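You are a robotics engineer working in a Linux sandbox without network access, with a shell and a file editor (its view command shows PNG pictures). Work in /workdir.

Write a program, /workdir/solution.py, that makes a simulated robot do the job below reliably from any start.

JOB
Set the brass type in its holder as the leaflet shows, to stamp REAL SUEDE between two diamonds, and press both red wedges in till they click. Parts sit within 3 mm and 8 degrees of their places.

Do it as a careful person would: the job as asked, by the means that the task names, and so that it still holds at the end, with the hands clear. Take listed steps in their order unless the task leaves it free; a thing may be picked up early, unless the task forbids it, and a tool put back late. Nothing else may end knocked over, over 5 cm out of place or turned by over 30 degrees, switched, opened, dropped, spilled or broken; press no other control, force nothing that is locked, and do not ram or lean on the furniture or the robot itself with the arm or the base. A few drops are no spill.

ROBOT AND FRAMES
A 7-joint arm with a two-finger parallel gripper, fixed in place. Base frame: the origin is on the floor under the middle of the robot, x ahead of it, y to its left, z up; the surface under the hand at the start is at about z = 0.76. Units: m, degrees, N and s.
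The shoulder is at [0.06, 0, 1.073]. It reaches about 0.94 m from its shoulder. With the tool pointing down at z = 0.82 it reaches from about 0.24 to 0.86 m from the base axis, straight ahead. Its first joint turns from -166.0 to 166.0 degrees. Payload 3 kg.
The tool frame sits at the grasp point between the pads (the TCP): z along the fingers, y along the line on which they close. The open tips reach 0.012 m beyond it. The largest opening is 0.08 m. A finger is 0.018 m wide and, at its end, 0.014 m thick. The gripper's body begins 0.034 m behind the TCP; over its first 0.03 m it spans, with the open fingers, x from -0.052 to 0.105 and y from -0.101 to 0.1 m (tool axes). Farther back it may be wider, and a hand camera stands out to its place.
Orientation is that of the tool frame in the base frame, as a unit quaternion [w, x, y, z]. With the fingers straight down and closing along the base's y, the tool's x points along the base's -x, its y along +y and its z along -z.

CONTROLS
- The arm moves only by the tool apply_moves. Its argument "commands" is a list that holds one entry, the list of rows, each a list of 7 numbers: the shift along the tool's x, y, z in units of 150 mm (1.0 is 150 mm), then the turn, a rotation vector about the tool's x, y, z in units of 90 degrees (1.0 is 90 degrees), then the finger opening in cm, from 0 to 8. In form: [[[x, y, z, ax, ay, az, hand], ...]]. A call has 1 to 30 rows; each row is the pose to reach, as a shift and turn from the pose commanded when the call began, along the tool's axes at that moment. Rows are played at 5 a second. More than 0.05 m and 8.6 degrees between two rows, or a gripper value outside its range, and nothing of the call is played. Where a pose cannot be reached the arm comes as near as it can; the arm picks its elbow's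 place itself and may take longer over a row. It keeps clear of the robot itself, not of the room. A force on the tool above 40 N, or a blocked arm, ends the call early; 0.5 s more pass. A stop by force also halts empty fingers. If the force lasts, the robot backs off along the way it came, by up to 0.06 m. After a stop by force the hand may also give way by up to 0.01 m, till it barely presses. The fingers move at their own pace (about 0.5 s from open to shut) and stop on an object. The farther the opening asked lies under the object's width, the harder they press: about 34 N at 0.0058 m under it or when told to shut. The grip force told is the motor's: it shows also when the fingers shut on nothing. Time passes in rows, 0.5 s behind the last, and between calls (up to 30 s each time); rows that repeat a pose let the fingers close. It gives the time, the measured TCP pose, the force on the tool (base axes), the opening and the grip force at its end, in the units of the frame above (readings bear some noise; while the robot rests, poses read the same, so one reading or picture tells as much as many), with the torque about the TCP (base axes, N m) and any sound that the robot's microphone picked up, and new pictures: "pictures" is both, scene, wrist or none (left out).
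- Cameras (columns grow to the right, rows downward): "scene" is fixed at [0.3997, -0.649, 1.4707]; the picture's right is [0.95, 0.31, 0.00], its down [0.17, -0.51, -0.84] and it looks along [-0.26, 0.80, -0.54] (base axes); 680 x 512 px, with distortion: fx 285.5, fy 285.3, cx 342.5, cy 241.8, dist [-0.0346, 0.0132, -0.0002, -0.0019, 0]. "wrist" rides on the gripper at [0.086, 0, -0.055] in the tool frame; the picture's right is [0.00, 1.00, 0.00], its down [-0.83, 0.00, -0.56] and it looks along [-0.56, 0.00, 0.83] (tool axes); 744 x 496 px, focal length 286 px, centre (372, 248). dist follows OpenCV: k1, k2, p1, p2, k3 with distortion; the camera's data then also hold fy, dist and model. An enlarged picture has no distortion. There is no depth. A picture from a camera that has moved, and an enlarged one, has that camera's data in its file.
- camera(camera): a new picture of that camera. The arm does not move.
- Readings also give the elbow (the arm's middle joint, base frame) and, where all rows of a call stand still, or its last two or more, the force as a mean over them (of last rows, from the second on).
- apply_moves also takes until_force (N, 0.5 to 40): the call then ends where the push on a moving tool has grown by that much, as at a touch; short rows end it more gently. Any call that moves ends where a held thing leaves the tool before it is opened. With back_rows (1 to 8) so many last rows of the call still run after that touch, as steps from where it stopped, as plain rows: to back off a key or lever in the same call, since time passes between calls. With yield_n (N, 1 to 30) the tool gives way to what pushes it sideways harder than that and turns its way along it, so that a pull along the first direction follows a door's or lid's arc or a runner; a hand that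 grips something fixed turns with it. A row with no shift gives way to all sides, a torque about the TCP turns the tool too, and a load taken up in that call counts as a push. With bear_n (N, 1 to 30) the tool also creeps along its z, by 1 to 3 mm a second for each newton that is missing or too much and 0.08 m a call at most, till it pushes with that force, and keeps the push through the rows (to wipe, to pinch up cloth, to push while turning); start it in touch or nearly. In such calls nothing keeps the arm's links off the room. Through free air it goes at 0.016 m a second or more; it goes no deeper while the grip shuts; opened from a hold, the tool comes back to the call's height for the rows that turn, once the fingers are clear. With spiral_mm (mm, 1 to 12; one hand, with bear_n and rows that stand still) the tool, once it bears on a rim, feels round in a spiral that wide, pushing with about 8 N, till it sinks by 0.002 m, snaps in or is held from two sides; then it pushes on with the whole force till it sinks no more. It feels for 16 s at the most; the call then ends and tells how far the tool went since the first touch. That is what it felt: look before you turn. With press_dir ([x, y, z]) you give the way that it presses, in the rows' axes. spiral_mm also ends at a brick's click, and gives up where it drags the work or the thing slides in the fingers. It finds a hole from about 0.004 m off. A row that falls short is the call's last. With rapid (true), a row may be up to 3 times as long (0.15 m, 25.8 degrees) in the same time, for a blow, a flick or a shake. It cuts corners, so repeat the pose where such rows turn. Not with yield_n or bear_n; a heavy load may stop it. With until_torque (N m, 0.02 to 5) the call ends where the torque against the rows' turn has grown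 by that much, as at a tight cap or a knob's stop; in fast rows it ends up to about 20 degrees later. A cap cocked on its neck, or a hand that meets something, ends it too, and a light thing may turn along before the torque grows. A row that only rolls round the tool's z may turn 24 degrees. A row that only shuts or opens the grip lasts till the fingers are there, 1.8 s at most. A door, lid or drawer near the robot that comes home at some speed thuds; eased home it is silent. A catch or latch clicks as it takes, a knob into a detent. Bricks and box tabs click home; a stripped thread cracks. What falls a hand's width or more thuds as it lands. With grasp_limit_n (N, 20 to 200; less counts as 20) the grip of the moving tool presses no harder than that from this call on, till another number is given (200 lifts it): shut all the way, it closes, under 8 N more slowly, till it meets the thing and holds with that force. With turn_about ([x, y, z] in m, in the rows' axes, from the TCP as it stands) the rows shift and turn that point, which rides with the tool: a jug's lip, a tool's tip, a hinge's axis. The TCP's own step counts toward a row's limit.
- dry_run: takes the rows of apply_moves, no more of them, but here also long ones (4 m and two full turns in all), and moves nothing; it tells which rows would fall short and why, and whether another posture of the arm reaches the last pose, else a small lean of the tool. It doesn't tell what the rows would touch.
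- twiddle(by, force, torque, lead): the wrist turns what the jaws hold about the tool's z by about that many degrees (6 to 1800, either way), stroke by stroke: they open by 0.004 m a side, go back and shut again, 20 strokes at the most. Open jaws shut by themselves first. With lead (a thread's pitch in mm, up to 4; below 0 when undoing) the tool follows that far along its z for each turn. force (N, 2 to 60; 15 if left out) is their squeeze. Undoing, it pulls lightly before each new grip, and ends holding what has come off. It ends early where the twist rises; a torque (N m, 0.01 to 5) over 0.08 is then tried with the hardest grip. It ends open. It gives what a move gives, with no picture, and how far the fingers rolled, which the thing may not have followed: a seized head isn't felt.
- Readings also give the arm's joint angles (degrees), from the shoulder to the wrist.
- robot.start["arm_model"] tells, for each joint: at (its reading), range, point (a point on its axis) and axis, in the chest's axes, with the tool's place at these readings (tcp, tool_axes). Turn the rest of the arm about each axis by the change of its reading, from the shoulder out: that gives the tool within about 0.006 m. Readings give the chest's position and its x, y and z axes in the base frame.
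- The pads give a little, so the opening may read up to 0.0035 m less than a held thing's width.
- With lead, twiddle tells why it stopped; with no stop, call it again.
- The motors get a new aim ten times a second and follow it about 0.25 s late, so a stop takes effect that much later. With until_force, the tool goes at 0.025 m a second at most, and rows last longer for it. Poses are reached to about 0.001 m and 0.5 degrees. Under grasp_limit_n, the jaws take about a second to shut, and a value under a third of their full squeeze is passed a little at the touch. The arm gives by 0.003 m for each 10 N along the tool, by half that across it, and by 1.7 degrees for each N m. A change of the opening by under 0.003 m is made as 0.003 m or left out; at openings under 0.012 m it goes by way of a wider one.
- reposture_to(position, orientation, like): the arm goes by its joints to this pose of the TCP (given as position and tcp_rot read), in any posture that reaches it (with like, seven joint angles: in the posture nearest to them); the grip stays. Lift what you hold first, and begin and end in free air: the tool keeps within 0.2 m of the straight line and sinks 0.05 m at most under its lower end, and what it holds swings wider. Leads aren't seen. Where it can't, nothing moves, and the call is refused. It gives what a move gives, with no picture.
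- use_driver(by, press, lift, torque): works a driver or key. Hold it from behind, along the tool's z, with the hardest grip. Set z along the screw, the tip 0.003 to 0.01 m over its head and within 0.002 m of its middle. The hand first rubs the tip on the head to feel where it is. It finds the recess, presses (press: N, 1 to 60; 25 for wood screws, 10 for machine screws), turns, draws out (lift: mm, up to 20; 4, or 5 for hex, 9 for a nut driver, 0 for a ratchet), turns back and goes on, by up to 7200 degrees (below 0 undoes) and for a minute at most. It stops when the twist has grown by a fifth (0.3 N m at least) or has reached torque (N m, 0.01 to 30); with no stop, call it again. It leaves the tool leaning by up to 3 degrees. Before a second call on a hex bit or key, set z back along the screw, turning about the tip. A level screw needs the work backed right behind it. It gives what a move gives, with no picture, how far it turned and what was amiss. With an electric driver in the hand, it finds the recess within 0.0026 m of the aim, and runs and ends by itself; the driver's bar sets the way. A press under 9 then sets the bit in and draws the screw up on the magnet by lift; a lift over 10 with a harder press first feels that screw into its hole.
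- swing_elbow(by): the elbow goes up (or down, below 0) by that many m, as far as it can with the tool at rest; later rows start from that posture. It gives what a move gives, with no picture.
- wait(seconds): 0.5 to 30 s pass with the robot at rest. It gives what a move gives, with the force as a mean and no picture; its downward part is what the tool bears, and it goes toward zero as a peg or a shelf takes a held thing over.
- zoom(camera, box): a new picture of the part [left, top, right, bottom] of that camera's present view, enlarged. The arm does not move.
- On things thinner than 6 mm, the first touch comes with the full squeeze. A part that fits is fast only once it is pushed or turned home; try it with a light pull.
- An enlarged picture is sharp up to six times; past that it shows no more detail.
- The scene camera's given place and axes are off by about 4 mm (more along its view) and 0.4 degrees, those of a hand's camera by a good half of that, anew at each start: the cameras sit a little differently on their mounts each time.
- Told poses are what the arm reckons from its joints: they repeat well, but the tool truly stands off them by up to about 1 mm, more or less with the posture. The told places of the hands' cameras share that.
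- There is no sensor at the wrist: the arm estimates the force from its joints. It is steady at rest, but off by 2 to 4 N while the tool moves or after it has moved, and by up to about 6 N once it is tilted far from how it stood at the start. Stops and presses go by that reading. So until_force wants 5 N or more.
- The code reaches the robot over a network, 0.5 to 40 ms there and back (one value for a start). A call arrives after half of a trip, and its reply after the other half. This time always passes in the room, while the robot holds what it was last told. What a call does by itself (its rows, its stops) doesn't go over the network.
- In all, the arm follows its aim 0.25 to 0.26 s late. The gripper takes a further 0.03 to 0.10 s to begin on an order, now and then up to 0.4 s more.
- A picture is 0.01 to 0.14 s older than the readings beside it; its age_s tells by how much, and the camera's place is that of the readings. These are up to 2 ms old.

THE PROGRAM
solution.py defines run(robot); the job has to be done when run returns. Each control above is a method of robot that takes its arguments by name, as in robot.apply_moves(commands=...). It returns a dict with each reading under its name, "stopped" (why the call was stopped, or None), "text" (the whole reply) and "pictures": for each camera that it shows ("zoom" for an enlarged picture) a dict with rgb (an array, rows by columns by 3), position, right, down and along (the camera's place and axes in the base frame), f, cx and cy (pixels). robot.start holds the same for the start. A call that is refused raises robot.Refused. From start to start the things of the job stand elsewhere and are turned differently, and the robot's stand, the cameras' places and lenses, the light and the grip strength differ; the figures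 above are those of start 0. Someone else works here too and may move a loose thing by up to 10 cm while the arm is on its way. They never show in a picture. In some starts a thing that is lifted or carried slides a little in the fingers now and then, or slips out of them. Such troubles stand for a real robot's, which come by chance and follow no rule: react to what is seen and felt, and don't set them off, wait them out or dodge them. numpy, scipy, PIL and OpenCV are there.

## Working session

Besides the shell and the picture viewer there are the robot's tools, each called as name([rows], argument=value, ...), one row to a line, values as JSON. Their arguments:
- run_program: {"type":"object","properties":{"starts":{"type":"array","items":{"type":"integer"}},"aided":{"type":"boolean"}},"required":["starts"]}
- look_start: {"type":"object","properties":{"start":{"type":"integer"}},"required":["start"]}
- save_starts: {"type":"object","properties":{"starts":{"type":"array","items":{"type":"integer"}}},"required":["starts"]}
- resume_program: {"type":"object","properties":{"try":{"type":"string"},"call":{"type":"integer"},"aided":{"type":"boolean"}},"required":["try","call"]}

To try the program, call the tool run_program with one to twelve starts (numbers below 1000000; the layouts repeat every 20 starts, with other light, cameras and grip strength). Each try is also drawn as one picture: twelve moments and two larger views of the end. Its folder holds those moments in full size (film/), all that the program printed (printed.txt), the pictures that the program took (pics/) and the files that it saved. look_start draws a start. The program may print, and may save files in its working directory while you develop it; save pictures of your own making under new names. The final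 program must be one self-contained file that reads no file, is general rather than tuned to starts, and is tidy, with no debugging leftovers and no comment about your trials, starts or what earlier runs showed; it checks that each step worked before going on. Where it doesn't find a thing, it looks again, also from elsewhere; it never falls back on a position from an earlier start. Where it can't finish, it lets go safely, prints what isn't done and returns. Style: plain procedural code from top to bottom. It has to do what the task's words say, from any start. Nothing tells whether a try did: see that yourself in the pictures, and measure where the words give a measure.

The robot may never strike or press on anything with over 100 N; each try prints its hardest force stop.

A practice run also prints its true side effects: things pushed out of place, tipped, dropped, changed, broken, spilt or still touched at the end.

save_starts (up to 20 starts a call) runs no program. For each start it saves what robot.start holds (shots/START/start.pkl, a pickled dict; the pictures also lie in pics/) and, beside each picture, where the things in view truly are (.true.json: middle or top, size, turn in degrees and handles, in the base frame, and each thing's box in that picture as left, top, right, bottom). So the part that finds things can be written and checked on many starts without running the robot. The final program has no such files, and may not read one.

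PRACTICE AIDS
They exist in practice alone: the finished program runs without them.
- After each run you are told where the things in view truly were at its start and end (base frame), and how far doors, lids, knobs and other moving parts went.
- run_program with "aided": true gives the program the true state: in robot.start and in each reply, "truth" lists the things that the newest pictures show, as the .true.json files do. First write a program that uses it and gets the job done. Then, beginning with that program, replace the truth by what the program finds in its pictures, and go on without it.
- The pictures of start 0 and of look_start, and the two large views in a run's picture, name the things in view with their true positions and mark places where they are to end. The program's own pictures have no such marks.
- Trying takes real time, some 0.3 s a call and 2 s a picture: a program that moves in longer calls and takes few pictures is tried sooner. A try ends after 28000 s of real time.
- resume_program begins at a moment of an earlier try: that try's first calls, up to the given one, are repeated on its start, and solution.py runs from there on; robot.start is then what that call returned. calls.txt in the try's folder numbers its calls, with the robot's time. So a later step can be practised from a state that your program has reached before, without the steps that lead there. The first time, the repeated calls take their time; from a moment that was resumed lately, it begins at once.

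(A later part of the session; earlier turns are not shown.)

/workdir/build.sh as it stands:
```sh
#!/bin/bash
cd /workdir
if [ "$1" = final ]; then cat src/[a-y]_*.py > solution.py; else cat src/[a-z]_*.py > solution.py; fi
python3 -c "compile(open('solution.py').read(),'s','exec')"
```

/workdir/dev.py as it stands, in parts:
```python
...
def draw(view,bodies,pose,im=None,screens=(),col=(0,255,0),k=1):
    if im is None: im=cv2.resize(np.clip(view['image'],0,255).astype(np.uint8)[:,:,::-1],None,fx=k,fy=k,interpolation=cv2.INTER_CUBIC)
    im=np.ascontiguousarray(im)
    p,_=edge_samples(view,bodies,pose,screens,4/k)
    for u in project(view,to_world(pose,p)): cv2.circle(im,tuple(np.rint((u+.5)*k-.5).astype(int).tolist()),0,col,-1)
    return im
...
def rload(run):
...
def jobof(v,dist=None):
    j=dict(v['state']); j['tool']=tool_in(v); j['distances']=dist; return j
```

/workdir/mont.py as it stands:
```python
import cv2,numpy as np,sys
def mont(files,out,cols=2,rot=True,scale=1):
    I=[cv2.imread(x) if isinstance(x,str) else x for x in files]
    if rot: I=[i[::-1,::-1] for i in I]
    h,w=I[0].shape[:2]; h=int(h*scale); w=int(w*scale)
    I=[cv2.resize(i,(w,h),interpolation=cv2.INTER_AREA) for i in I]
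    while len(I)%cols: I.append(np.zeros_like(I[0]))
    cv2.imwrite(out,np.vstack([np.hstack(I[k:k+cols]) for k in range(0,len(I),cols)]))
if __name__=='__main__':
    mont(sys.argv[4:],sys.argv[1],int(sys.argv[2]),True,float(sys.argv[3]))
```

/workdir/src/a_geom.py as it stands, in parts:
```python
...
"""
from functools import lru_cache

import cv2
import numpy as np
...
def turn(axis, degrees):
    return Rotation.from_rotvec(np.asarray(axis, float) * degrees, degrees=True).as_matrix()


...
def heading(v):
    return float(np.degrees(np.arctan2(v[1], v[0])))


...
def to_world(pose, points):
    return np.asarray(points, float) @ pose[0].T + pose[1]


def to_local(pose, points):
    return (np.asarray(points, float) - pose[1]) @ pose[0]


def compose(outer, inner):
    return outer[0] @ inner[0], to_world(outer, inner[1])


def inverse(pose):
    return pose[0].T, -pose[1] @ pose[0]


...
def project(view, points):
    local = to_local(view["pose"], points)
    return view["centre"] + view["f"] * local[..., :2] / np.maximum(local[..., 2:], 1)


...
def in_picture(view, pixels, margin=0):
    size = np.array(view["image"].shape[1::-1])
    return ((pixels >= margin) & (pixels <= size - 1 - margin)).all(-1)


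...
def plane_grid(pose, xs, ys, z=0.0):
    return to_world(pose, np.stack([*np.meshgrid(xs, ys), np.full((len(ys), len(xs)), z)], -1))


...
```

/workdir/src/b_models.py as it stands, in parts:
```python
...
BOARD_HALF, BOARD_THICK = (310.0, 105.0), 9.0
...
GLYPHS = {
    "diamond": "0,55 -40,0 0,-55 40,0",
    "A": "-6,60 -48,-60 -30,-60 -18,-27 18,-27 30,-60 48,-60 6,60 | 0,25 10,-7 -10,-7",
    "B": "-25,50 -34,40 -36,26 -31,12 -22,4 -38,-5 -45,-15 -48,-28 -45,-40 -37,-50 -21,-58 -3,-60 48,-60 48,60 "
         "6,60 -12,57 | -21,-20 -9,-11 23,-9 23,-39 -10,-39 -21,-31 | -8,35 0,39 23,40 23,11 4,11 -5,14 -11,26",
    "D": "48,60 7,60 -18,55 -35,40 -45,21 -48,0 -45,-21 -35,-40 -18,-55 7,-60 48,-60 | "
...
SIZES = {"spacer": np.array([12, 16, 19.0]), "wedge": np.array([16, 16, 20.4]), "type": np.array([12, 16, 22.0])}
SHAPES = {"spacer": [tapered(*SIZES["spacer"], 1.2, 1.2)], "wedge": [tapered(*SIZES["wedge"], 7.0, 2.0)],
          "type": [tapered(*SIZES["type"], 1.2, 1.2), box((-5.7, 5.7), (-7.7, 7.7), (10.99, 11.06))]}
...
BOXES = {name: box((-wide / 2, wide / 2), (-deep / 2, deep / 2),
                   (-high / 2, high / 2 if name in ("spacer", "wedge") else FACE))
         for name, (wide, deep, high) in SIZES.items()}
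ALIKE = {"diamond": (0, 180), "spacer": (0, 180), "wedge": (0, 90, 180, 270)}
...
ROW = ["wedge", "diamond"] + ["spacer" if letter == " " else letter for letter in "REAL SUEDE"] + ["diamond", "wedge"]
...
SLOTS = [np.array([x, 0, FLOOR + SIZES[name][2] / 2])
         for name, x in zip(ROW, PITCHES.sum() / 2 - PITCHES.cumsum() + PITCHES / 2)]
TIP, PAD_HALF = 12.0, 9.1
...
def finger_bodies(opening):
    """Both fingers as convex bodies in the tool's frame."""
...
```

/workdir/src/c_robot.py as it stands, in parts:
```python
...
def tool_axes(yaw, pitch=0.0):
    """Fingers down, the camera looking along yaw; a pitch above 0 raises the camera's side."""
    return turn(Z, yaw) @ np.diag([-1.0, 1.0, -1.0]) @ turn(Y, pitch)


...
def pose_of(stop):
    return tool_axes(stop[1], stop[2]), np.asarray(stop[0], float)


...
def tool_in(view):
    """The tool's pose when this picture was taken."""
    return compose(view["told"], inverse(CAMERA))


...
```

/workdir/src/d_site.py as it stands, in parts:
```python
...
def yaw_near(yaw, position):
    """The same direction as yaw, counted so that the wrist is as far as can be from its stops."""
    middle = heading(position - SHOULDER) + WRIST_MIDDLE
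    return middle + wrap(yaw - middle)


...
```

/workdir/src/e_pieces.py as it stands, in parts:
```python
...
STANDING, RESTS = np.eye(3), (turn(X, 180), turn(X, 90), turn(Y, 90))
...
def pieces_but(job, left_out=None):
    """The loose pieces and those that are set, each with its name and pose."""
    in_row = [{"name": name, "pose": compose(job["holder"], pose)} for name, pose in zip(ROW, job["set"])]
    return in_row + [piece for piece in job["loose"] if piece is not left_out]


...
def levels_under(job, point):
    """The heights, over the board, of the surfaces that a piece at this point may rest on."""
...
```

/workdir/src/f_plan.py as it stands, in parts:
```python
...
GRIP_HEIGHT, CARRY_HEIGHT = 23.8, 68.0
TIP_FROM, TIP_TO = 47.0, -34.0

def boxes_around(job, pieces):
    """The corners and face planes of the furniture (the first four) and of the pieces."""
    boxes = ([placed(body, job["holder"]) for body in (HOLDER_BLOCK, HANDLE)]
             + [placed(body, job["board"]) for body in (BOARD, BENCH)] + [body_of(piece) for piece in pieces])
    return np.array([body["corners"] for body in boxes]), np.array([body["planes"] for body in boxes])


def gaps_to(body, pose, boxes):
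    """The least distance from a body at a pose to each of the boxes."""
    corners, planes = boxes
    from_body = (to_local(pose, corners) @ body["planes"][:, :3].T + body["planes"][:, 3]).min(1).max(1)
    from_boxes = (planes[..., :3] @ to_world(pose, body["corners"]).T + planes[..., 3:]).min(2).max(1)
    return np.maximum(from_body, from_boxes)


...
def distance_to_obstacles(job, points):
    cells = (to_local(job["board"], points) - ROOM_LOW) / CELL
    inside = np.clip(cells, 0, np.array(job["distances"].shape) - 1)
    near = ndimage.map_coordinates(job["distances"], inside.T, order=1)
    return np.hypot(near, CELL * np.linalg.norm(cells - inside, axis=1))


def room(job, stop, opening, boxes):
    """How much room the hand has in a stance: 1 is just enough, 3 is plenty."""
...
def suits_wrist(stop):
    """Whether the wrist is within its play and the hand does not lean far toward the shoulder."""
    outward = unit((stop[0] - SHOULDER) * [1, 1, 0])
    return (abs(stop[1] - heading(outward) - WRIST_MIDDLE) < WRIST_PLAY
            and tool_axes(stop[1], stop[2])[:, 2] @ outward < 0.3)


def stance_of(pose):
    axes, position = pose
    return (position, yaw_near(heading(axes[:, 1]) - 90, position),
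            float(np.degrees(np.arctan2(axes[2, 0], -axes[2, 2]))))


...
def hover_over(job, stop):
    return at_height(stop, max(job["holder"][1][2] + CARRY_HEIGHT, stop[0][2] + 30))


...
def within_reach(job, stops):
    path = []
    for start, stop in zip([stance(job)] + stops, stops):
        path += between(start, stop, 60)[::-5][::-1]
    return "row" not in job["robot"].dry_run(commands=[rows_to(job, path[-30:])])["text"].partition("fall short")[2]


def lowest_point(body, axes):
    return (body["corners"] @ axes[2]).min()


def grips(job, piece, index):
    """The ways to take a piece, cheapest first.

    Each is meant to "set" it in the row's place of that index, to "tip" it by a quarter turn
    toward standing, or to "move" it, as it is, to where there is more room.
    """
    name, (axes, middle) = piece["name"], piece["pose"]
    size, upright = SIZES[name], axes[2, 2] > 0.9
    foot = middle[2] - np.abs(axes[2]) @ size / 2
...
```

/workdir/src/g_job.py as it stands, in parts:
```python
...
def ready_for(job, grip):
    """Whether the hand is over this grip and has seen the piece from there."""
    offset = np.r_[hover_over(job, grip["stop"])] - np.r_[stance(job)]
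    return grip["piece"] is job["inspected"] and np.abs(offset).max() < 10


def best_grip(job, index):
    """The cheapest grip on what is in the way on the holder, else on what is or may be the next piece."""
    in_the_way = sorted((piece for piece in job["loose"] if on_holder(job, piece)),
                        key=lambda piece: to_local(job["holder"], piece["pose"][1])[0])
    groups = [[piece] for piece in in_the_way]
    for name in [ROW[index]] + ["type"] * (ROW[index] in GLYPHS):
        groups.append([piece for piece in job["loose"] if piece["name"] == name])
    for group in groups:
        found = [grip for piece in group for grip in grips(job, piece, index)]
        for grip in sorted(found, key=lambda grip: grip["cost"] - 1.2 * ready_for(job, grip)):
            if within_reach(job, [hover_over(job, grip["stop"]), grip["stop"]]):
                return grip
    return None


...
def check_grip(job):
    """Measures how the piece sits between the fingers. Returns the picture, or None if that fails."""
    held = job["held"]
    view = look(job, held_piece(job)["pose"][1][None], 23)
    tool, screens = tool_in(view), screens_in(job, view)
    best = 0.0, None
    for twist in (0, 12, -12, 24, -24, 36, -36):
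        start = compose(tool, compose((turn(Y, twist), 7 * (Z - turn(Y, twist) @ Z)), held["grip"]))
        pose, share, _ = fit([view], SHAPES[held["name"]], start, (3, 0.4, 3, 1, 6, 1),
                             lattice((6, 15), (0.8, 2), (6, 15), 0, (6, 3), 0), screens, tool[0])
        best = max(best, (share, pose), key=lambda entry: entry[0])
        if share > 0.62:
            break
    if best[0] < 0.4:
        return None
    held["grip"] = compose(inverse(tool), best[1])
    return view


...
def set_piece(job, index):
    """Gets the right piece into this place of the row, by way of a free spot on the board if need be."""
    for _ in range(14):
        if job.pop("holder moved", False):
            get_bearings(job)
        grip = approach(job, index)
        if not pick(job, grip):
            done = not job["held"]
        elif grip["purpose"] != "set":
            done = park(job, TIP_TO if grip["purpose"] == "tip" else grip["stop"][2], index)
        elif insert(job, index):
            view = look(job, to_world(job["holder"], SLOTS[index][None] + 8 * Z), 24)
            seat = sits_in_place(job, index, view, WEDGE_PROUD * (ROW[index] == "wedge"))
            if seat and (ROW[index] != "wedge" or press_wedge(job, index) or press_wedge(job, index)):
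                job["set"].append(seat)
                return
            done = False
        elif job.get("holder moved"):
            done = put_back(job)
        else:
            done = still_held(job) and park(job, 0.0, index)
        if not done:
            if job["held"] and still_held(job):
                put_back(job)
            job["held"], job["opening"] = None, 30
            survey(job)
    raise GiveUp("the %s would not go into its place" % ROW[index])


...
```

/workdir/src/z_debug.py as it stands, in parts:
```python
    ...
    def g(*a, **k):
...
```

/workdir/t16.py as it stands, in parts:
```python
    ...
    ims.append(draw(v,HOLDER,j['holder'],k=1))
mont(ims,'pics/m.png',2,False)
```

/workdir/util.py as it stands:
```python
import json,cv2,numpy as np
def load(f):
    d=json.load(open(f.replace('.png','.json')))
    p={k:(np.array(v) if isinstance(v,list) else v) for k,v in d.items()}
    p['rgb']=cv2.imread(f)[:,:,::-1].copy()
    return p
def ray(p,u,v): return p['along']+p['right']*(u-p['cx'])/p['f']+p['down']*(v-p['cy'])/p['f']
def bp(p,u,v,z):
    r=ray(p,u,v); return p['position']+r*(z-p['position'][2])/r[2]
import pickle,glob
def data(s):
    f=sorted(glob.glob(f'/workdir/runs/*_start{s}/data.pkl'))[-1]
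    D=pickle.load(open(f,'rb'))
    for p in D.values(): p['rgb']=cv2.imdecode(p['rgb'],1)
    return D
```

```bash
cd /workdir && python3 - <<'EOF'
p='src/f_plan.py'; s=open(p).read()
def rep(a,b):
    global s
    assert s.count(a)==1,(a,s.count(a)); s=s.replace(a,b)
rep('TIP_FROM, TIP_TO = 47.0, -34.0','TIPPINGS = (47, -34), (43, -34), (39, -34), (-33, 46), (-29, 46)')
a=s.index('def grips(')
s=s[:a]+'''def feasible(job, piece, ways):
    """Those of the ways to take a piece that leave the hand room, each with its opening and full cost."""
    boxes, found = boxes_around(job, pieces_but(job, piece)), []
    for way in ways:
        stop = way["stop"]
        for slack in (10, 5) if suits_wrist(stop) else ():
            space = room(job, stop, way["width"] + slack, boxes)
            if space >= 0.5:
                space = min(space, room(job, hover_over(job, stop), way["width"] + slack, boxes))
            if space >= (0.5 if way["purpose"] == "move" else 1):
                cost = way["cost"] + 3 / space + 0.7 * (slack < 10) + abs(stop[1] - job["yaw"]) / 300
                found.append({"pose": piece["pose"], **way, "cost": cost, "space": space, "piece": piece,
                              "opening": way["width"] + slack})
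    return found


def flat_sides(piece):
    """For each pair of upright sides: which of the piece's axes is across them, and a way along them."""
    axes = piece["pose"][0]
    return [(k, sign * np.cross(axes[:, k], Z)) for k in np.flatnonzero(np.abs(axes[2]) < 0.5) for sign in (1, -1)]


def foot_of(piece):
    axes, middle = piece["pose"]
    return middle[2] - np.abs(axes[2]) @ SIZES[piece["name"]] / 2


def useful_grips(job, piece, index):
    """Grips with which to "set" a piece in the row at that index, or to "tip" it toward standing.

    To set it, the pads stay behind the side that will meet its neighbour. To tip it, the hand leans
    over its head as it takes it, and the other way as it puts it down.
    """
    name, (axes, middle) = piece["name"], piece["pose"]
    size, ways = SIZES[name], []
    if axes[2, 2] > 0.9 and name == ROW[index]:
        boxes = boxes_around(job, [other for other in job["loose"] if other is not piece])
        for yaw in (0, 180):
            tool = tool_axes(yaw), np.array([size[0] / 2 - PAD_HALF - 0.9, 0, GRIP_HEIGHT - size[2] / 2])
            final = stance_of(compose(job["holder"], (tool[0], SLOTS[index] + tool[1])))
            if suits_wrist(final) and room(job, final, size[1] + 6, boxes) >= 1:
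                poses = [(axes @ turn(Z, twist), middle) for twist in ALIKE.get(name, (0,))]
                ways += [{"purpose": "set", "cost": 0.0, "stop": stance_of(compose(pose, tool)), "width": size[1],
                          "pose": pose} for pose in poses]
    for k, headward in flat_sides(piece):
        if headward @ axes[:, 2] > 0.9 or axes[2, 2] < -0.9:
            place = np.r_[(middle + headward * (18 - np.abs(headward @ axes) @ size / 2))[:2], foot_of(piece) + 17.2]
            ways += [{"purpose": "tip", "cost": 3 + (81 - abs(first - last)) / 8, "width": size[k], "release": last,
                      "stop": (place, yaw_near(heading(headward * first), place), first)} for first, last in TIPPINGS]
    return feasible(job, piece, ways)


def moving_grips(job, piece, skews, shifts):
    """Grips with which to "move" a piece as it is, askew to its sides and off its middle by as much as given."""
    (axes, middle), foot, ways = piece["pose"], foot_of(piece), []
    for (k, along), skew, shift, pitch in product(flat_sides(piece), skews, shifts, (0, 15, -15, 28, -28, 40)):
        yaw = yaw_near(heading(along) + skew, middle)
        slant = tool_axes(yaw, pitch)
        height = max(2 * middle[2] - foot - 10.5, foot + 2.2) - lowest_point(finger_bodies(0)[0], slant)
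        place = np.r_[(middle - 4 * slant[:, 2] + shift * turn(Z, yaw)[:, 0])[:2], height]
        ways.append({"purpose": "move", "cost": abs(pitch) / 30 + abs(skew) / 12 + abs(shift) / 6 + 2 * (k == 2),
                     "width": np.abs(slant[:, 1] @ axes) @ SIZES[piece["name"]], "release": pitch,
                     "stop": (place, yaw, pitch)})
    return feasible(job, piece, ways)


def grips_in_turn(job, pieces, index):
    """Lists of grips on the pieces, from the most useful to the last resort."""
    yield [grip for piece in pieces for grip in useful_grips(job, piece, index)]
    for skews, shifts in (((0,), (0, -5, 5)), ((-40, -28, -14, 14, 28, 40), (0, -4, 4))):
        yield [grip for piece in pieces for grip in moving_grips(job, piece, skews, shifts)]


def free_spots(job, boxes):
    """Places on the board that are well away from everything, the freest and most central first."""
    board, chosen = job["board"], []
    spots = plane_grid(board, np.arange(-280, 281, 10.0), np.arange(-80, 81, 10.0)).reshape(-1, 3)
    free = np.array([np.delete(gaps_to(BOXES["type"], (board[0], spot + 11 * Z), boxes), [2, 3]).min()
                     for spot in spots])
    for k in np.argsort(np.linalg.norm(spots - board[1], axis=1) / 30 - np.minimum(free, 38)):
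        if free[k] > 14 and all(np.linalg.norm(spots[k] - other) > 25 for other in chosen):
            chosen.append(spots[k])
    return chosen


def parkings(job, held, pitch, index):
    """Stances that put the held piece down on the board, with the piece as it then rests.

    Those come first from which it can be set, or tipped further.
    """
    name = ROW[index] if held["name"] == "type" and ROW[index] in GLYPHS else held["name"]
    boxes, others = boxes_around(job, pieces_but(job)), []
    for spot in free_spots(job, boxes):
        handy = []
        for yaw in heading(job["board"][0][:, 0]) + np.arange(0, 360, 45):
            slant = tool_axes(yaw, pitch)
            axes = slant @ held["grip"][0]
            middle = spot - Z * lowest_point(SHAPES[name][0], axes)
            stop = stance_of((slant, middle - slant @ held["grip"][1]))
            space = room(job, stop, job["width"] + 9, boxes) if suits_wrist(stop) else 0
            if space >= 1:
                down = np.abs(axes[2]).argmax()
                level = Rotation.align_vectors([Z], [axes[:, down] * np.sign(axes[2, down])])[0].as_matrix()
                piece = {"name": name, "pose": (level @ axes, spot + Z * SIZES[name][down] / 2)}
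                then = [grip["cost"] for grip in useful_grips(job, piece, index) if grip["space"] > 1.2]
                cost = min(then, default=0) + 3 / space + abs(stop[1] - job["yaw"]) / 300
                (handy if then or name != ROW[index] else others).append((cost, stop, dict(piece, name=held["name"])))
        yield from (entry[1:] for entry in sorted(handy, key=lambda entry: entry[0]))
    yield from (entry[1:] for entry in others)
'''
open(p,'w').write(s)
p='src/a_geom.py'; s=open(p).read()
rep('from functools import lru_cache\n','from functools import lru_cache\nfrom itertools import product\n')
open(p,'w').write(s)
p='src/g_job.py'; s=open(p).read()
rep('''    for group in groups:
        found = [grip for piece in group for grip in grips(job, piece, index)]
        for grip in sorted(found, key=lambda grip: grip["cost"] - 1.2 * ready_for(job, grip)):
            if within_reach(job, [hover_over(job, grip["stop"]), grip["stop"]]):
                return grip
''','''    for group in groups:
        for grips in grips_in_turn(job, group, index):
            for grip in sorted(grips, key=lambda grip: grip["cost"] - 1.2 * ready_for(job, grip))[:25]:
                if within_reach(job, [hover_over(job, grip["stop"]), grip["stop"]]):
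                    return grip
''')
rep('TIP_TO if grip["purpose"] == "tip" else grip["stop"][2]','grip["release"]')
rep('''    best = 0.0, None
    for twist in (0, 12, -12, 24, -24, 36, -36):
        start = compose(tool, compose((turn(Y, twist), 7 * (Z - turn(Y, twist) @ Z)), held["grip"]))
''','''    axes, middle = held["grip"]
    across = axes[:, np.abs(axes[1]).argmax()]
    squared = Rotation.align_vectors([Y * np.sign(across[1])], [across])[0]
    guesses = [(squared.as_matrix() @ axes, middle)]
    if squared.magnitude() > np.radians(4):
        guesses += [(turn(squared.as_rotvec(degrees=True), part) @ axes, middle) for part in (0, 0.25, 0.5, 0.75)]
    best = 0.0, None
    for twist, guess in product((0, 12, -12, 24, -24, 36, -36), guesses):
        start = compose(tool, compose((turn(Y, twist), 7 * (Z - turn(Y, twist) @ Z)), guess))
''')
open(p,'w').write(s)
EOF
cat > t19.py <<'EOF'
# offline planner test on random layouts with real obstacle maps
from dev import *
import sys
maps=[]
for r in sys.argv[2:]:
    V,dist=rload(r); v=V[len(V)-1]; maps.append((r,jobof(v,dist)))
GRID={'A':(-284,-35),'E1':(-241,-35),'U':(-198,-35),'w1':(-155,-35),'d1':(-198,31),'L':(-155,31),'E2':(-198,-101),'B':(-155,-101),'P':(155,-35),'S':(198,-35),'F':(241,-35),'w2':(284,-35),'d2':(155,31),'E3':(198,31),'spacer':(284,31),'D':(155,-101),'R':(198,-101),'O':(284,-101)}
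def layout(rng,job):
    P={k:np.array(v,float) for k,v in GRID.items()}; A={k:np.eye(3) for k in P}
    for k in P:
        if rng.random()<.45 or k=='spacer':
            for _ in range(200):
                q=P[k]+rng.uniform(-22,22,2)
                if k=='spacer' and rng.random()<.8: q=rng.uniform([-60,-170],[335,95])
                if k=='A' and rng.random()<.3: q=rng.uniform([-345,-60],[-320,0])
                if abs(q[0])<120 and abs(q[1])<45 or abs(q[0])<25 and -128<q[1]<0: continue
                e=np.abs(to_local(job['board'],to_world(job['holder'],[*q,0]))[:2])-BOARD_HALF
                if -9<e.max()<13: continue
                if distance_to_obstacles(job,to_world(job['holder'],[[*q,15]]))[0]<25: continue
                if all(np.linalg.norm(q-P[o])>30 for o in P if o!=k): P[k]=q; break
            A[k]=turn(Z,rng.uniform(0,360))
            if k[0] in 'ws' and rng.random()<.7 or k=='A' and rng.random()<.4: A[k]=A[k]@RESTS[rng.integers(1,3)]
    out=[]
    for k in P:
        n={'w':'wedge','d':'diamond','s':'spacer'}.get(k[0],k[0]); lv=levels_under(job,to_world(job['holder'],[*P[k],0]))[0]
        out.append({'name':n,'pose':compose(job['holder'],(A[k],np.r_[P[k],lv+np.abs(A[k][2])@SIZES[n]/2]))})
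    return out
for seed in range(int(sys.argv[1])):
  for r,j0 in maps:
    job=dict(j0,yaw=45.,pitch=0.,set=[],width=15.4); rng=np.random.default_rng(seed); job['loose']=layout(rng,job); t=time.time(); hist=''
    for i,n in enumerate(ROW):
        for step in range(7):
            G=None
            for tier,gs in enumerate(grips_in_turn(job,[p for p in job['loose'] if p['name']==n],i)):
                if gs: G=min(gs,key=lambda g:g['cost']); break
            if G is None:
                p=[p for p in job['loose'] if p['name']==n][0]; print('  NOGRIP',r,seed,n,to_local(job['holder'],p['pose'][1]),(job['holder'][0].T@p['pose'][0])[:,[0,2]].T.ravel()); job['loose']=[q for q in job['loose'] if q is not p]; break
            hist+=G['purpose'][0] if tier<2 else 'K'
            job['loose']=[p for p in job['loose'] if p is not G['piece']]
            if G['purpose']=='set': break
            held={'name':n,'grip':compose(inverse(pose_of(G['stop'])),G['pose'])}
            e=next(parkings(job,held,G['release'],i),None)
            if e is None: print('  NOPARK',r,seed,n); break
            job['loose'].append(e[1])
        else: print('  LOOP',r,seed,n)
        job['set'].append((np.eye(3),SLOTS[i])); hist+=' '
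    print(r,seed,hist,'%.0fs'%(time.time()-t))
EOF
python3 t19.py 6 015 016_start41 016_start43 016_start45
```

```text
015 0 s s s s s ms Kts s s s s s ms s  1s
016_start41 0 s s s s s ms Kts s s s s s ms s  1s
016_start43 0 s s s s s ms Kts s s s s s ms s  1s
016_start45 0 s s s s s ms Kts s s s s s ms s  1s
015 1 s s s s s Ks mts s s s s s s s  1s
016_start41 1 s s s s s Ks mts s s s s s s s  1s
016_start43 1 s s s s s Ks mts s s s s s s s  1s
016_start45 1 s s s s s Ks mts s s s s s s s  1s
015 2 s s s s mts ms mts s s s s s ms mts  1s
016_start41 2 s s s s mts ms mts s s s s s ms mts  1s
016_start43 2 s s s s mts ms mts s s s s ms ms mts  2s
016_start45 2 s s s s mts ms mts s s s s s ms mts  1s
015 3 s s ms s s s Kts s s s s s ms s  1s
016_start41 3 s s ms s s s mts s ms s s s ms s  1s
016_start43 3 s s ms s s s Kts s s s s s ms s  1s
016_start45 3 s s ms s s s mts s s s s s ms s  1s
015 4 s s s s s ms mts s s s s s ms mts  1s
016_start41 4 s s s s s ms mts s s s s s ms mts  1s
016_start43 4 s s s s s ms mts s s s s s ms mts  1s
016_start45 4 s s s s s ms mts s s s s s ms mts  1s
015 5 s s s s s ms ts s s s s s ms s  1s
016_start41 5 s s s s s ms ts s s s s s ms s  1s
016_start43 5 s s s s s ms ts s s s s s ms s  1s
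016_start45 5 s s s s s ms ts s s s s s ms s  1s
```

```bash
cd /workdir && timeout 550 python3 t19.py 70 015 016_start41 016_start43 016_start45 > /tmp/o.txt; grep -c . /tmp/o.txt; grep "NO\|LOOP" /tmp/o.txt | head -30; ./build.sh dev
```

```text
287
  NOGRIP 016_start43 14 spacer [326.09  31.33  -3.  ] [ 0.   -0.   -1.    0.88 -0.47  0.  ]
  NOGRIP 016_start45 26 spacer [333.62  -6.38  -1.  ] [-1.   -0.07  0.   -0.07  1.    0.  ]
  NOGRIP 015 33 spacer [326.31 -27.32  -1.  ] [-0.66 -0.75 -0.   -0.75  0.66  0.  ]
  NOGRIP 016_start43 33 spacer [326.31 -27.32  -1.  ] [-0.66 -0.75 -0.   -0.75  0.66  0.  ]
  NOGRIP 016_start43 39 spacer [322.96 -46.75  -1.  ] [ 0.06 -1.   -0.   -1.   -0.06  0.  ]
  NOGRIP 015 48 spacer [329.49 -49.48  -1.  ] [ 0.68  0.73  0.    0.73 -0.68  0.  ]
  NOGRIP 016_start43 48 spacer [329.49 -49.48  -1.  ] [ 0.68  0.73  0.    0.73 -0.68  0.  ]
```

run_program(starts=[61,63,44,46])

```text
start 61: the program ran to its end; ended at 618 s after 538 calls; force stops 0; side effects: none; picture: runs/017_start61/film.png
truly, at the start (base frame, m): diamond type middle [0.35, 0.673, 0.781], turned -45.0 degrees; letter r type middle [0.537, 0.299, 0.781], turned -45.0 degrees; letter e type middle [0.262, 0.6, 0.781], turned 171.0 degrees; letter a type middle [0.242, 0.687, 0.781], turned -45.0 degrees; letter l type middle [0.361, 0.636, 0.781], turned -112.0 degrees; blank spacer middle [0.57, 0.399, 0.778], turned 36.0 degrees; letter s type middle [0.583, 0.346, 0.781], turned -45.0 degrees; letter u type middle [0.303, 0.626, 0.781], turned -45.0 degrees; letter e type middle [0.27, 0.635, 0.781], turned -133.0 degrees; letter d type middle [0.518, 0.332, 0.781], turned 147.0 degrees; letter e type middle [0.63, 0.393, 0.781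], turned -45.0 degrees; diamond type middle [0.599, 0.423, 0.781], turned -45.0 degrees; red locking wedge middle [0.32, 0.591, 0.777], turned 0.0 degrees; red locking wedge middle [0.64, 0.272, 0.777], turned -12.0 degrees; letter b type middle [0.287, 0.549, 0.781], turned -45.0 degrees; type board middle [0.443, 0.486, 0.764], turned -45.0 degrees
truly, at the end (base frame, m): diamond type middle [0.421, 0.558, 0.795], turned -45.0 degrees; letter r type middle [0.507, 0.472, 0.795], turned -45.0 degrees; letter e type middle [0.429, 0.549, 0.795], turned -45.0 degrees; letter a type middle [0.489, 0.489, 0.795], turned -44.0 degrees; letter l type middle [0.48, 0.498, 0.795], turned -45.0 degrees; blank spacer middle [0.472, 0.506, 0.792], turned -45.0 degrees; letter s type middle [0.463, 0.515, 0.795], turned -45.0 degrees; letter u type middle [0.455, 0.523, 0.795], turned -45.0 degrees; letter e type middle [0.447, 0.532, 0.795], turned -45.0 degrees; letter d type middle [0.438, 0.54, 0.795], turned -45.0 degrees; letter e type middle [0.498, 0.481, 0.795], turned -45.0 degrees; diamond type middle [0.515, 0.463, 0.795], turned 135.0 degrees; red locking wedge middle [0.411, 0.568, 0.793], turned -45.0 degrees; red locking wedge middle [0.525, 0.453, 0.793], turned 135.0 degrees; type holder middle [0.439, 0.482, 0.781], turned -45.0 degrees; type board middle [0.443, 0.486, 0.764], turned -45.0 degrees
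Done: the row is set and both wedges have clicked.

start 63: the program ran to its end; ended at 507 s after 442 calls; force stops 0; side effects: none; picture: runs/017_start63/film.png
truly, at the start (base frame, m): diamond type middle [0.18, 0.629, 0.781], turned -85.0 degrees; letter r type middle [0.36, 0.264, 0.781], turned -45.0 degrees; letter e type middle [0.098, 0.55, 0.781], turned 56.0 degrees; letter a type middle [0.085, 0.651, 0.781], turned -55.0 degrees; letter l type middle [0.204, 0.607, 0.781], turned -45.0 degrees; blank spacer middle [0.323, 0.221, 0.768], turned 136.0 degrees; letter s type middle [0.407, 0.31, 0.781], turned -45.0 degrees; letter u type middle [0.127, 0.59, 0.781], turned -45.0 degrees; letter e type middle [0.096, 0.621, 0.781], turned -45.0 degrees; letter d type middle [0.33, 0.294, 0.781], turned -45.0 degrees; letter e type middle [0.453, 0.357, 0.781], turned -45.0 degrees; diamond type middle [0.423, 0.387, 0.781], turned -45.0 degrees; red locking wedge middle [0.157, 0.56, 0.779], turned -45.0 degrees; red locking wedge middle [0.467, 0.25, 0.779], turned -45.0 degrees; letter p type middle [0.376, 0.341, 0.781], turned -45.0 degrees; letter f type middle [0.437, 0.28, 0.781], turned -45.0 degrees
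truly, at the end (base frame, m): diamond type middle [0.244, 0.522, 0.795], turned 135.0 degrees; letter r type middle [0.33, 0.437, 0.795], turned -45.0 degrees; letter e type middle [0.253, 0.514, 0.795], turned -45.0 degrees; letter a type middle [0.313, 0.454, 0.795], turned -45.0 degrees; letter l type middle [0.304, 0.462, 0.795], turned -45.0 degrees; blank spacer middle [0.296, 0.472, 0.792], turned -45.0 degrees; letter s type middle [0.287, 0.48, 0.795], turned -45.0 degrees; letter u type middle [0.279, 0.489, 0.795], turned -45.0 degrees; letter e type middle [0.322, 0.445, 0.795], turned -45.0 degrees; letter d type middle [0.261, 0.506, 0.795], turned -45.0 degrees; letter e type middle [0.27, 0.497, 0.795], turned -45.0 degrees; diamond type middle [0.339, 0.428, 0.795], turned 135.0 degrees; red locking wedge middle [0.349, 0.418, 0.793], turned -135.0 degrees; red locking wedge middle [0.234, 0.533, 0.793], turned 135.0 degrees; type holder middle [0.262, 0.446, 0.781], turned -45.0 degrees; type board middle [0.267, 0.451, 0.764], turned -45.0 degrees
Done: the row is set and both wedges have clicked.

start 44: the program ran to its end; ended at 562 s after 492 calls; force stops 0; side effects: none; picture: runs/017_start44/film.png
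truly, at the start (base frame, m): diamond type middle [0.304, 0.704, 0.781], turned -174.0 degrees; letter r type middle [0.511, 0.346, 0.781], turned -62.0 degrees; letter e type middle [0.221, 0.614, 0.781], turned -45.0 degrees; letter a type middle [0.22, 0.729, 0.781], turned -168.0 degrees; letter l type middle [0.35, 0.657, 0.781], turned -147.0 degrees; blank spacer middle [0.682, 0.341, 0.766], turned -44.0 degrees; letter s type middle [0.548, 0.381, 0.781], turned -45.0 degrees; letter u type middle [0.268, 0.661, 0.781], turned -45.0 degrees; letter e type middle [0.238, 0.692, 0.781], turned -45.0 degrees; letter d type middle [0.471, 0.365, 0.781], turned -45.0 degrees; letter e type middle [0.586, 0.436, 0.781], turned 67.0 degrees; diamond type middle [0.564, 0.458, 0.781], turned -45.0 degrees; red locking wedge middle [0.298, 0.631, 0.779], turned -45.0 degrees; red locking wedge middle [0.609, 0.32, 0.779], turned -45.0 degrees; letter o type middle [0.562, 0.274, 0.781], turned -45.0 degrees
truly, at the end (base frame, m): diamond type middle [0.386, 0.593, 0.795], turned 135.0 degrees; letter r type middle [0.472, 0.507, 0.795], turned -45.0 degrees; letter e type middle [0.464, 0.516, 0.795], turned -45.0 degrees; letter a type middle [0.455, 0.524, 0.795], turned -45.0 degrees; letter l type middle [0.447, 0.533, 0.795], turned -45.0 degrees; blank spacer middle [0.438, 0.541, 0.792], turned -45.0 degrees; letter s type middle [0.43, 0.55, 0.795], turned -45.0 degrees; letter u type middle [0.421, 0.558, 0.795], turned -45.0 degrees; letter e type middle [0.412, 0.567, 0.795], turned -45.0 degrees; letter d type middle [0.404, 0.575, 0.795], turned -45.0 degrees; letter e type middle [0.395, 0.584, 0.795], turned -45.0 degrees; diamond type middle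 [0.48, 0.498, 0.795], turned 135.0 degrees; red locking wedge middle [0.49, 0.489, 0.793], turned -135.0 degrees; red locking wedge middle [0.376, 0.603, 0.793], turned -45.0 degrees; type holder middle [0.404, 0.517, 0.781], turned -45.0 degrees; type board middle [0.408, 0.521, 0.764], turned -45.0 degrees
Done: the row is set and both wedges have clicked.

start 46: the program ran to its end; ended at 591 s after 522 calls; force stops 0; side effects: none; picture: runs/017_start46/film.png
truly, at the start (base frame, m): diamond type middle [0.244, 0.708, 0.781], turned -45.0 degrees; letter r type middle [0.415, 0.333, 0.781], turned 108.0 degrees; letter e type middle [0.15, 0.615, 0.781], turned -45.0 degrees; letter a type middle [0.136, 0.722, 0.781], turned -45.0 degrees; letter l type middle [0.274, 0.678, 0.781], turned -45.0 degrees; blank spacer middle [0.419, 0.609, 0.766], turned 162.0 degrees; letter s type middle [0.477, 0.381, 0.781], turned -45.0 degrees; letter u type middle [0.197, 0.661, 0.781], turned -45.0 degrees; letter e type middle [0.167, 0.692, 0.781], turned -45.0 degrees; letter d type middle [0.4, 0.365, 0.781], turned -45.0 degrees; letter e type middle [0.524, 0.428, 0.781], turned -45.0 degrees; diamond type middle [0.509, 0.467, 0.781], turned 46.0 degrees; red locking wedge middle [0.227, 0.631, 0.779], turned -45.0 degrees; red locking wedge middle [0.538, 0.321, 0.779], turned -45.0 degrees; letter b type middle [0.181, 0.584, 0.781], turned -45.0 degrees; type board middle [0.337, 0.521, 0.764], turned -45.0 degrees
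truly, at the end (base frame, m): diamond type middle [0.41, 0.499, 0.795], turned 135.0 degrees; letter r type middle [0.401, 0.507, 0.795], turned -45.0 degrees; letter e type middle [0.341, 0.567, 0.795], turned -45.0 degrees; letter a type middle [0.384, 0.525, 0.795], turned -45.0 degrees; letter l type middle [0.375, 0.533, 0.795], turned -45.0 degrees; blank spacer middle [0.367, 0.542, 0.792], turned 135.0 degrees; letter s type middle [0.358, 0.55, 0.795], turned -45.0 degrees; letter u type middle [0.35, 0.559, 0.795], turned -45.0 degrees; letter e type middle [0.324, 0.584, 0.795], turned -45.0 degrees; letter d type middle [0.333, 0.576, 0.795], turned -45.0 degrees; letter e type middle [0.393, 0.516, 0.795], turned -44.0 degrees; diamond type middle [0.316, 0.592, 0.795], turned 135.0 degrees; red locking wedge middle [0.419, 0.489, 0.793], turned -135.0 degrees; red locking wedge middle [0.305, 0.604, 0.793], turned 135.0 degrees; type holder middle [0.333, 0.517, 0.781], turned -45.0 degrees; type board middle [0.337, 0.521, 0.764], turned -45.0 degrees
Done: the row is set and both wedges have clicked.
```

```bash
cd /workdir && cp solution.py good_v2.py && cat > odd.py <<'EOF'
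import sys,re,glob
for d in sorted(sum([glob.glob(f'/workdir/runs/{a}*') for a in sys.argv[1:]],[])):
    L=open(d+'/log.txt').read().split('\n'); print('##',d.split('/')[-1],L[-2].strip())
    blocks=re.split(r'(?m)^.*set_piece ==== ',open(d+'/log.txt').read()); seq=[]
    m=re.search(r'n=(\d+)',blocks[0]); 
    if not m or m.group(1)!='18': print('   survey',m and m.group(1))
    for b in blocks[1:]:
        head=b.split('\n')[0]; s=''
        for l in b.split('\n')[1:]:
            w=l.split()
            if len(w)<2: continue
            k=w[1]; odd=False
            if k=='pick': s+=w[4][0] if w[3]=='True' else 'X'; odd=w[3]!='True'
            elif k=='inspect': s+='.'; odd='None' in l
            elif k=='check_grip':
                odd=w[4]!='True'
            elif k=='note_reading': odd='None | snap' not in l
            elif k=='sits_in_place':
                v=re.findall(r'-?\d+\.\d*',l.split('[')[1]); odd=w[4]!='True' or abs(float(v[0]))>1.5 or float(w[5])<.55
            elif k=='check_row':
                v=[abs(float(x)) for x in re.findall(r'-?\d+\.\d*',l.split('[')[1])]; odd=w[3]!='None' or max(v)>1.3
            elif k=='refit_holder':
                v=[abs(float(x)) for x in re.findall(r'-?\d+\.\d*',l.split('[')[1].split(']')[0])]; odd=w[3]!='True' or max(v)>1.5
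            elif k in('park','press_wedge'): odd=w[3]!='True'
            elif k=='within_reach': s+='r'
            elif k in('let_go','route','end'): pass
            else: odd=True
            if odd: print('   [%s]'%head,re.sub(' +',' ',l)[:170])
        seq.append(re.sub('r{3,}','R',s))
    print('   ',' '.join(seq))
EOF
python3 odd.py 017
```

```text
## 017_start44 561.8  end 14
   [0 wedge]  55.9 inspect -> v33 None 
   [0 wedge]  66.6 survey -> v53 n=18 L[-137. 20.1 11. ] y-102 1.81; diamond[-203. 21.2 11. ] y51 1.80; A[-279.9 -21.1 11. ] y-123 1.81; B[-155. -101. 11.] y-0 1.85; U[-198. -35.1 11.
   [1 diamond]  127.9 note_reading -> stopped in row 8: TOUCH | None | F[-2.2, -0.6, 1.7] w15.5 [60.6 1. 46.6] 
   [4 A]  212.9 sits_in_place -> v79 True 0.87 [-1.57 0.42 0.1 ] 
   [12 diamond]  518.5 check_row -> None [-0.3 -0.1 0. 0.2 0.5 0.8 0.9 1. 1.3 1.5 1.5 1.5 -0.5] 
   [13 wedge]  561.8 check_row -> None [-0.4 -0.3 -0. 0.2 0.4 0.6 0.8 0.9 1.1 1.4 1.4 1.5 0.6 0.3] 
    ..s .s .s .s .s .s .m.t..t.t.s .s .s .s .s .s .s .s
## 017_start46 590.2  end 14
   [0 wedge]  67.8 insert -> False 
   [1 diamond]  131.0 note_reading -> stopped in row 5: TOUCH | None | F[0.4, 1.9, 0.0] w11.4 [ 61.8 -76.1 23.9] 
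   [8 U]  386.3 inspect -> v100 None 
   [8 U]  398.5 survey -> v115 n=10 U[-147.7 0.1 11. ] y-13 1.79; B[-154. -101.7 11. ] y0 1.83; E[-240. -35.8 11. ] y0 1.80; E[-197. -101.9 11. ] y-0 1.84; wedge[285. -34.9 10.2] 
   [12 diamond]  508.9 refit_holder -> True 0.80 [ 1.62 -0.01 0.77] -45.34 
   [12 diamond]  522.3 check_row -> None [-0.4 -0.2 0. 0.2 -0.1 0.1 0.3 0.6 0.8 1.1 1.2 1.5 1.7] 
    .s.s ..m.s .s .s .s .m.s ..m.t.s .s ..s .s .s .s .s .m.s
## 017_start61 617.5  end 14
    .m.m..tr.s .s .s .s .s .s .s .s .s .s .s .s .m.s .m.m..m...t.s
## 017_start63 506.8  end 14
    .s .s .s .s .s .m..s .m.tr.s .s .s .s .s .s .m.s .s
```

```bash
cd /workdir && f() { awk -v a="==== $2 " -v b="==== $(($2+1)) " '$0~a{p=1} $0~b{p=0} p' runs/$1/log.txt | sed 's/  */ /g' | cut -c1-${3:-130}; }; f 017_start44 0 700 | head -4; f 017_start44 1;  f 017_start44 6; f 017_start46 0; f 017_start46 1 | head -12; f 017_start46 8 | head -3; f 017_start61 13; declare -f f > f.sh
```

```text
 51.5 set_piece ==== 0 wedge
 55.9 inspect -> v33 None 
 66.6 survey -> v53 n=18 L[-137. 20.1 11. ] y-102 1.81; diamond[-203. 21.2 11. ] y51 1.80; A[-279.9 -21.1 11. ] y-123 1.81; B[-155. -101. 11.] y-0 1.85; U[-198. -35.1 11. ] y0 1.83; E[-241. -35.1 11. ] y-0 1.84; E[-198. -101. 11.] y-0 1.86; wedge[-80. -95.4 10.2] y118 1.38; spacer[321.1 32. -3. ] up[ 1. 0. -0.] 1.25; wedge[284.1 -34.5 10.2] y90 1.33; E[186.2 31.5 11. ] y112 1.76; diamond[155.3 31.3 11. ] y-0 1.75; P[155.2 -34.3 11. ] y-0 1.82; D[ 155.2 -100.4 11. ] y-0 1.84; S[198.2 -34.4 11. ] y-0 1.83; R[197.2 -85.4 11. ] y-17 1.84; F[241.2 -34.4 11. ] y0 1.81; O[ 284.1 -100.4 11. ] y-180 1.85 (4s)
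 73.7 inspect -> v53 wedge[-80.3 -95.7 10.2] y118 1.34 
 107.7 set_piece ==== 1 diamond
 108.9 inspect -> v58 diamond[155. 31.2 11. ] y-0 1.83 
 117.9 pick -> True set [159. 31.2 23.8] y-45 p-0 cost 1.1 open 26 w15.5 
 123.3 check_grip -> v60 True 0.74 [ 4.54 -0.07 12.97] pitch -0.1 
 123.3 refit_holder -> True 0.81 [-0.32 0.21 0.24] -45.05 
 127.9 note_reading -> stopped in row 8: TOUCH | None | F[-2.2, -0.6, 1.7] w15.5 [60.6 1. 46.6] 
 129.7 check_grip -> v62 True 0.74 [ 4.51 -0.08 12.99] pitch -0.1 
 129.7 refit_holder -> True 0.80 [-0.14 0.12 0.22] -45.05 
 136.2 let_go [62.3 -0.8 38.3] y135 p0 F[-4.2, 0.7, -1.8]
 139.1 sits_in_place -> v64 True 0.89 [-0.14 -0.27 0.02] 
 236.8 set_piece ==== 6 spacer
 243.1 inspect -> v85 spacer[322.4 31.4 -3. ] up[-1. -0. -0.] 0.93 (3s)
 255.6 pick -> True move [321.3 31.4 7.1] y-44 p-15 cost 2.8 open 26 w15.5 
 259.6 check_grip -> v87 True 0.93 [ 2.44 0. 10.37] pitch 74.6 
 263.9 let_go [ 60.1 -83.8 16.5] y-0 p-15 F[-1.0, -0.3, -0.5]
 267.1 park -> True spacer[ 60.4 -84.3 5.8] up[-0.7 -0.7 0. ] 0.00 
 268.1 inspect -> v89 spacer[ 60.4 -83.7 6. ] up[-0.7 -0.7 0. ] 1.22 
 278.3 pick -> True tip [ 54.4 -89.7 17.2] y-0 p-29 cost 5.1 open 26 w15.5 
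 282.1 check_grip -> v91 True 0.97 [-2.01 -0.01 13.98] pitch 62.4 
 286.1 let_go [ -65.9 -107.5 21. ] y90 p46 F[-2.0, 0.7, -1.5]
 289.4 park -> True spacer[ -59.7 -114.2 9.3] y-45 0.00 
 291.4 inspect -> v93 spacer[ -60.3 -111.3 9.5] up[ 0. -0. -1.] 1.02 
 296.1 inspect -> v95 spacer[ -61.1 -112.3 9.5] up[ 0. -0. -1.] 1.04 
 308.1 pick -> True tip [ -68.1 -119.4 17.2] y0 p-33 cost 4.7 open 22 w11.4 
 313.0 check_grip -> v97 True 0.68 [-2.64 0.02 9.28] pitch 159.5 
 317.0 let_go [-64.9 -84.2 20.6] y134 p46 F[-3.5, -2.9, 1.9]
 320.0 park -> True spacer[-59.6 -84.2 7.8] up[1. 0. 0.] 0.00 
 322.8 inspect -> v99 spacer[-60.4 -83.8 8. ] up[ 1. -0. 0.] 1.31 
 332.9 pick -> True tip [-51.9 -83.8 17.2] y135 p-33 cost 4.7 open 22 w11.2 
 336.3 check_grip -> v101 True 0.91 [-2.66 -0.02 13.31] pitch 56.8 
 340.3 let_go [ -65.4 -108.8 21.7] y90 p46 F[-4.3, 0.7, -0.6]
 343.4 park -> True spacer[ -59.7 -114.2 9.3] y45 0.00 
 346.8 inspect -> v103 spacer[ -61.1 -112.4 9.5] y45 1.24 
 356.4 pick -> True set [ -63.9 -115.2 23.8] y180 p-0 cost 1.1 open 26 w15.5 
 358.3 check_grip -> v105 True 0.90 [ 3.67 0.05 14.4 ] pitch -0.4 
 358.3 refit_holder -> True 0.90 [-0.47 0.24 -0.02] -45.10 
 364.7 let_go [ 2.6 -0.1 38.5] y135 p-1 F[-0.8, 0.7, -1.0]
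 367.6 sits_in_place -> v107 True 0.97 [-0.12 0.2 -0.02] 
 51.4 set_piece ==== 0 wedge
 55.8 inspect -> v35 wedge[-154.7 -34. 10.2] y90 0.86 
 64.4 pick -> True set [-154.7 -36. 23.8] y45 p0 cost 1.1 open 26 w15.6 
 67.8 check_grip -> v37 True 0.88 [ 0.79 -0.19 13.11] pitch -0.2 
 67.8 refit_holder -> True 0.79 [-0.19 0.07 0.65] -45.16 
 67.8 insert -> False 
 70.2 check_grip -> v39 True 0.81 [ 0.77 -0.19 13.12] pitch -0.2 
 74.1 let_go [ 52.9 -75.4 23.1] y-45 p0 F[0.0, 1.1, 0.3]
 77.1 park -> True wedge[ 51.9 -75.8 9.6] y0 0.00 
 77.9 inspect -> v41 wedge[ 52.6 -75.6 10.2] y90 1.37 
 86.4 pick -> True set [ 50.6 -75.6 23.8] y-45 p0 cost 1.0 open 26 w15.2 
 87.9 check_grip -> v43 True 0.87 [-0.84 -0.05 13.53] pitch 0.1 
 87.9 refit_holder -> True 0.64 [-0.28 0.01 0.86] -44.74 
 92.4 let_go [80.4 -0.6 40.2] y-45 p0 F[-1.4, 0.7, -0.4]
 95.3 sits_in_place -> v45 True 0.85 [-0.65 -0.62 1.54] 
 104.7 note_reading -> None | snap | F[-3.7, -4.3, 18.7] w0.0 [84.7 0.5 46.3] 
 107.1 press_wedge -> True 
 107.1 set_piece ==== 1 diamond
 110.3 inspect -> v46 spacer[159.8 42.8 6. ] up[ 0.2 -1. 0. ] 0.63 
 114.7 inspect -> v48 diamond[-197.2 30.9 11. ] y-0 1.76 
 123.3 pick -> True move [-197.2 30.9 23.5] y45 p0 cost 1.0 open 22 w11.4 
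 126.8 check_grip -> v50 True 0.75 [ 0.72 -0.07 13.17] pitch -0.1 
 131.0 note_reading -> stopped in row 5: TOUCH | None | F[0.4, 1.9, 0.0] w11.4 [ 61.8 -76.1 23.9] 
 131.0 let_go [ 61.8 -76.1 23.9] y90 p0 F[0.4, 1.9, 0.0]
 135.2 park -> True diamond[ 61.5 -76.2 10.1] y45 0.00 
 138.2 inspect -> v52 diamond[ 61.4 -75.9 11. ] y45 1.77 
 146.2 pick -> True set [ 64.3 -73.1 23.8] y0 p-0 cost 1.0 open 26 w15.6 
 150.8 check_grip -> v54 True 0.74 [ 4.28 0.04 12.73] pitch -0.3 
 150.8 refit_holder -> True 0.74 [ 0. -0.27 0.36] -44.83 
 384.5 set_piece ==== 8 U
 386.3 inspect -> v100 None 
 398.5 survey -> v115 n=10 U[-147.7 0.1 11. ] y-13 1.79; B[-154. -101.7 11. ] y0 1.83; E[-240. -35.8 11. ] y0 1.80; E[-197. -101.9
 480.5 set_piece ==== 13 wedge
 484.1 inspect -> v120 wedge[-161.6 -47.7 8. ] up[-0.8 -0.7 0. ] 1.36 
 493.7 pick -> True move [-161.6 -47.7 17.5] y-4 p0 cost 1.1 open 26 w15.4 
 495.7 check_grip -> v122 True 0.83 [ 0.81 -0.03 9.3 ] pitch 90.0 
 499.8 let_go [-58.9 -83.8 17.5] y0 p0 F[0.1, -1.0, 0.6]
 503.3 park -> True wedge[-59.2 -84.5 8. ] up[-0.7 -0.7 0. ] 0.00 
 505.2 inspect -> v124 wedge[-64.4 -89.2 8. ] up[ 0.7 0.7 -0. ] 0.90 
 515.1 pick -> True move [-65.7 -90.5 20.4] y0 p-28 cost 2.2 open 26 w15.4 
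 519.6 check_grip -> v126 True 0.32 [ 3.88 -0.04 11.52] pitch -117.7 
 524.2 let_go [-56.9 -85.3 20.2] y135 p-28 F[1.0, 0.2, 0.2]
 527.3 park -> True wedge[-59.2 -84.5 8. ] up[-1. 0. 0.] 0.00 
 529.7 inspect -> v128 wedge[-66.4 -86.1 8. ] up[ 1. -0. -0.] 1.19 
 532.4 inspect -> v130 wedge[-66.5 -86. 8. ] up[ 1. -0. -0.] 1.32 
 541.9 pick -> True move [-66.5 -86. 17.5] y135 p0 cost 1.1 open 26 w15.4 
 546.2 check_grip -> v132 True 0.83 [ 0.85 -0.05 8.84] pitch 90.1 
 550.5 let_go [-58.6 -84.5 17. ] y0 p0 F[-1.2, -0.1, 1.9]
 554.0 park -> True wedge[-59.2 -84.5 8. ] up[-0.7 -0.7 0. ] 0.00 
 555.9 inspect -> v134 wedge[-61.8 -85.2 8. ] up[-0.6 -0.8 0. ] 0.77 
 558.3 inspect -> v136 wedge[-58.9 -85.1 8. ] up[-0.7 -0.7 0. ] 1.30 
 560.6 inspect -> v138 wedge[-58.9 -86.1 8. ] up[-0.8 -0.6 0. ] 0.94 
 570.2 pick -> True tip [-64.9 -91.1 17.2] y-4 p-33 cost 4.7 open 26 w15.4 
 573.4 check_grip -> v140 True 0.93 [-4.28 -0.02 14.16] pitch 59.5 
 577.2 let_go [ 68.6 -85.2 24.5] y-45 p46 F[0.0, -1.5, 1.3]
 580.5 park -> True wedge[ 60.8 -84.6 10.2] y-90 0.00 
 582.5 inspect -> v142 wedge[ 63.7 -85.9 10.2] y90 1.33 
 591.2 pick -> True set [ 61.7 -85.9 23.8] y-45 p0 cost 1.1 open 26 w15.4 
 594.0 check_grip -> v144 True 0.84 [-1.98 -0.02 12.63] pitch 0.1 
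 594.0 refit_holder -> True 0.76 [-0.16 0.41 0.15] -44.83 
 598.5 let_go [-83.3 -0.4 38.9] y-45 p-0 F[1.9, 1.3, 0.5]
 601.4 sits_in_place -> v146 True 0.95 [ 0.04 -0.15 1.93] 
 611.2 note_reading -> None | snap | F[-0.8, -5.2, 16.7] w0.0 [-84.3 0.5 46.6] 
 613.7 press_wedge -> True 
 617.5 check_row -> None [-0.3 -0.2 -0. -0.4 -0.4 -0.5 -0.4 -0.2 -0. 0.2 0.4 0.4 0.6 0.3] 
 617.5 end 14
```

```bash
cd /workdir && cat > show.py <<'EOF'
from dev import *
import sys
ims=[]
for a in sys.argv[2:]:
    r,ks=a.split(':'); V,dist=rload(r)
    for k in map(int,ks.split(',')):
        v=V[k]; n=V[min(k+1,len(V)-1)]; j=jobof(n)
        im=np.clip(v['image'],0,255).astype(np.uint8)[:,:,::-1].copy()
        for p in j['loose']:
            if in_picture(v,project(v,p['pose'][1])): im=draw(v,SHAPES[p['name']][:2],p['pose'],im)
        if j['held']: im=draw(v,SHAPES[j['held']['name']][:2],compose(tool_in(v),j['held']['grip']),im,col=(255,0,255))
        cv2.putText(im,f'{r[-2:]}:{k}',(10,40),0,1.2,(0,255,255),2); ims.append(im)
c=int(sys.argv[1]); mont(ims,'pics/m.png',c,False,min(1,2/c))
EOF
python3 show.py 3 017_start44:85,89,93,103 017_start61:124,126,134,138,128 017_start46:35,46,37
```

```text
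(no output)
```

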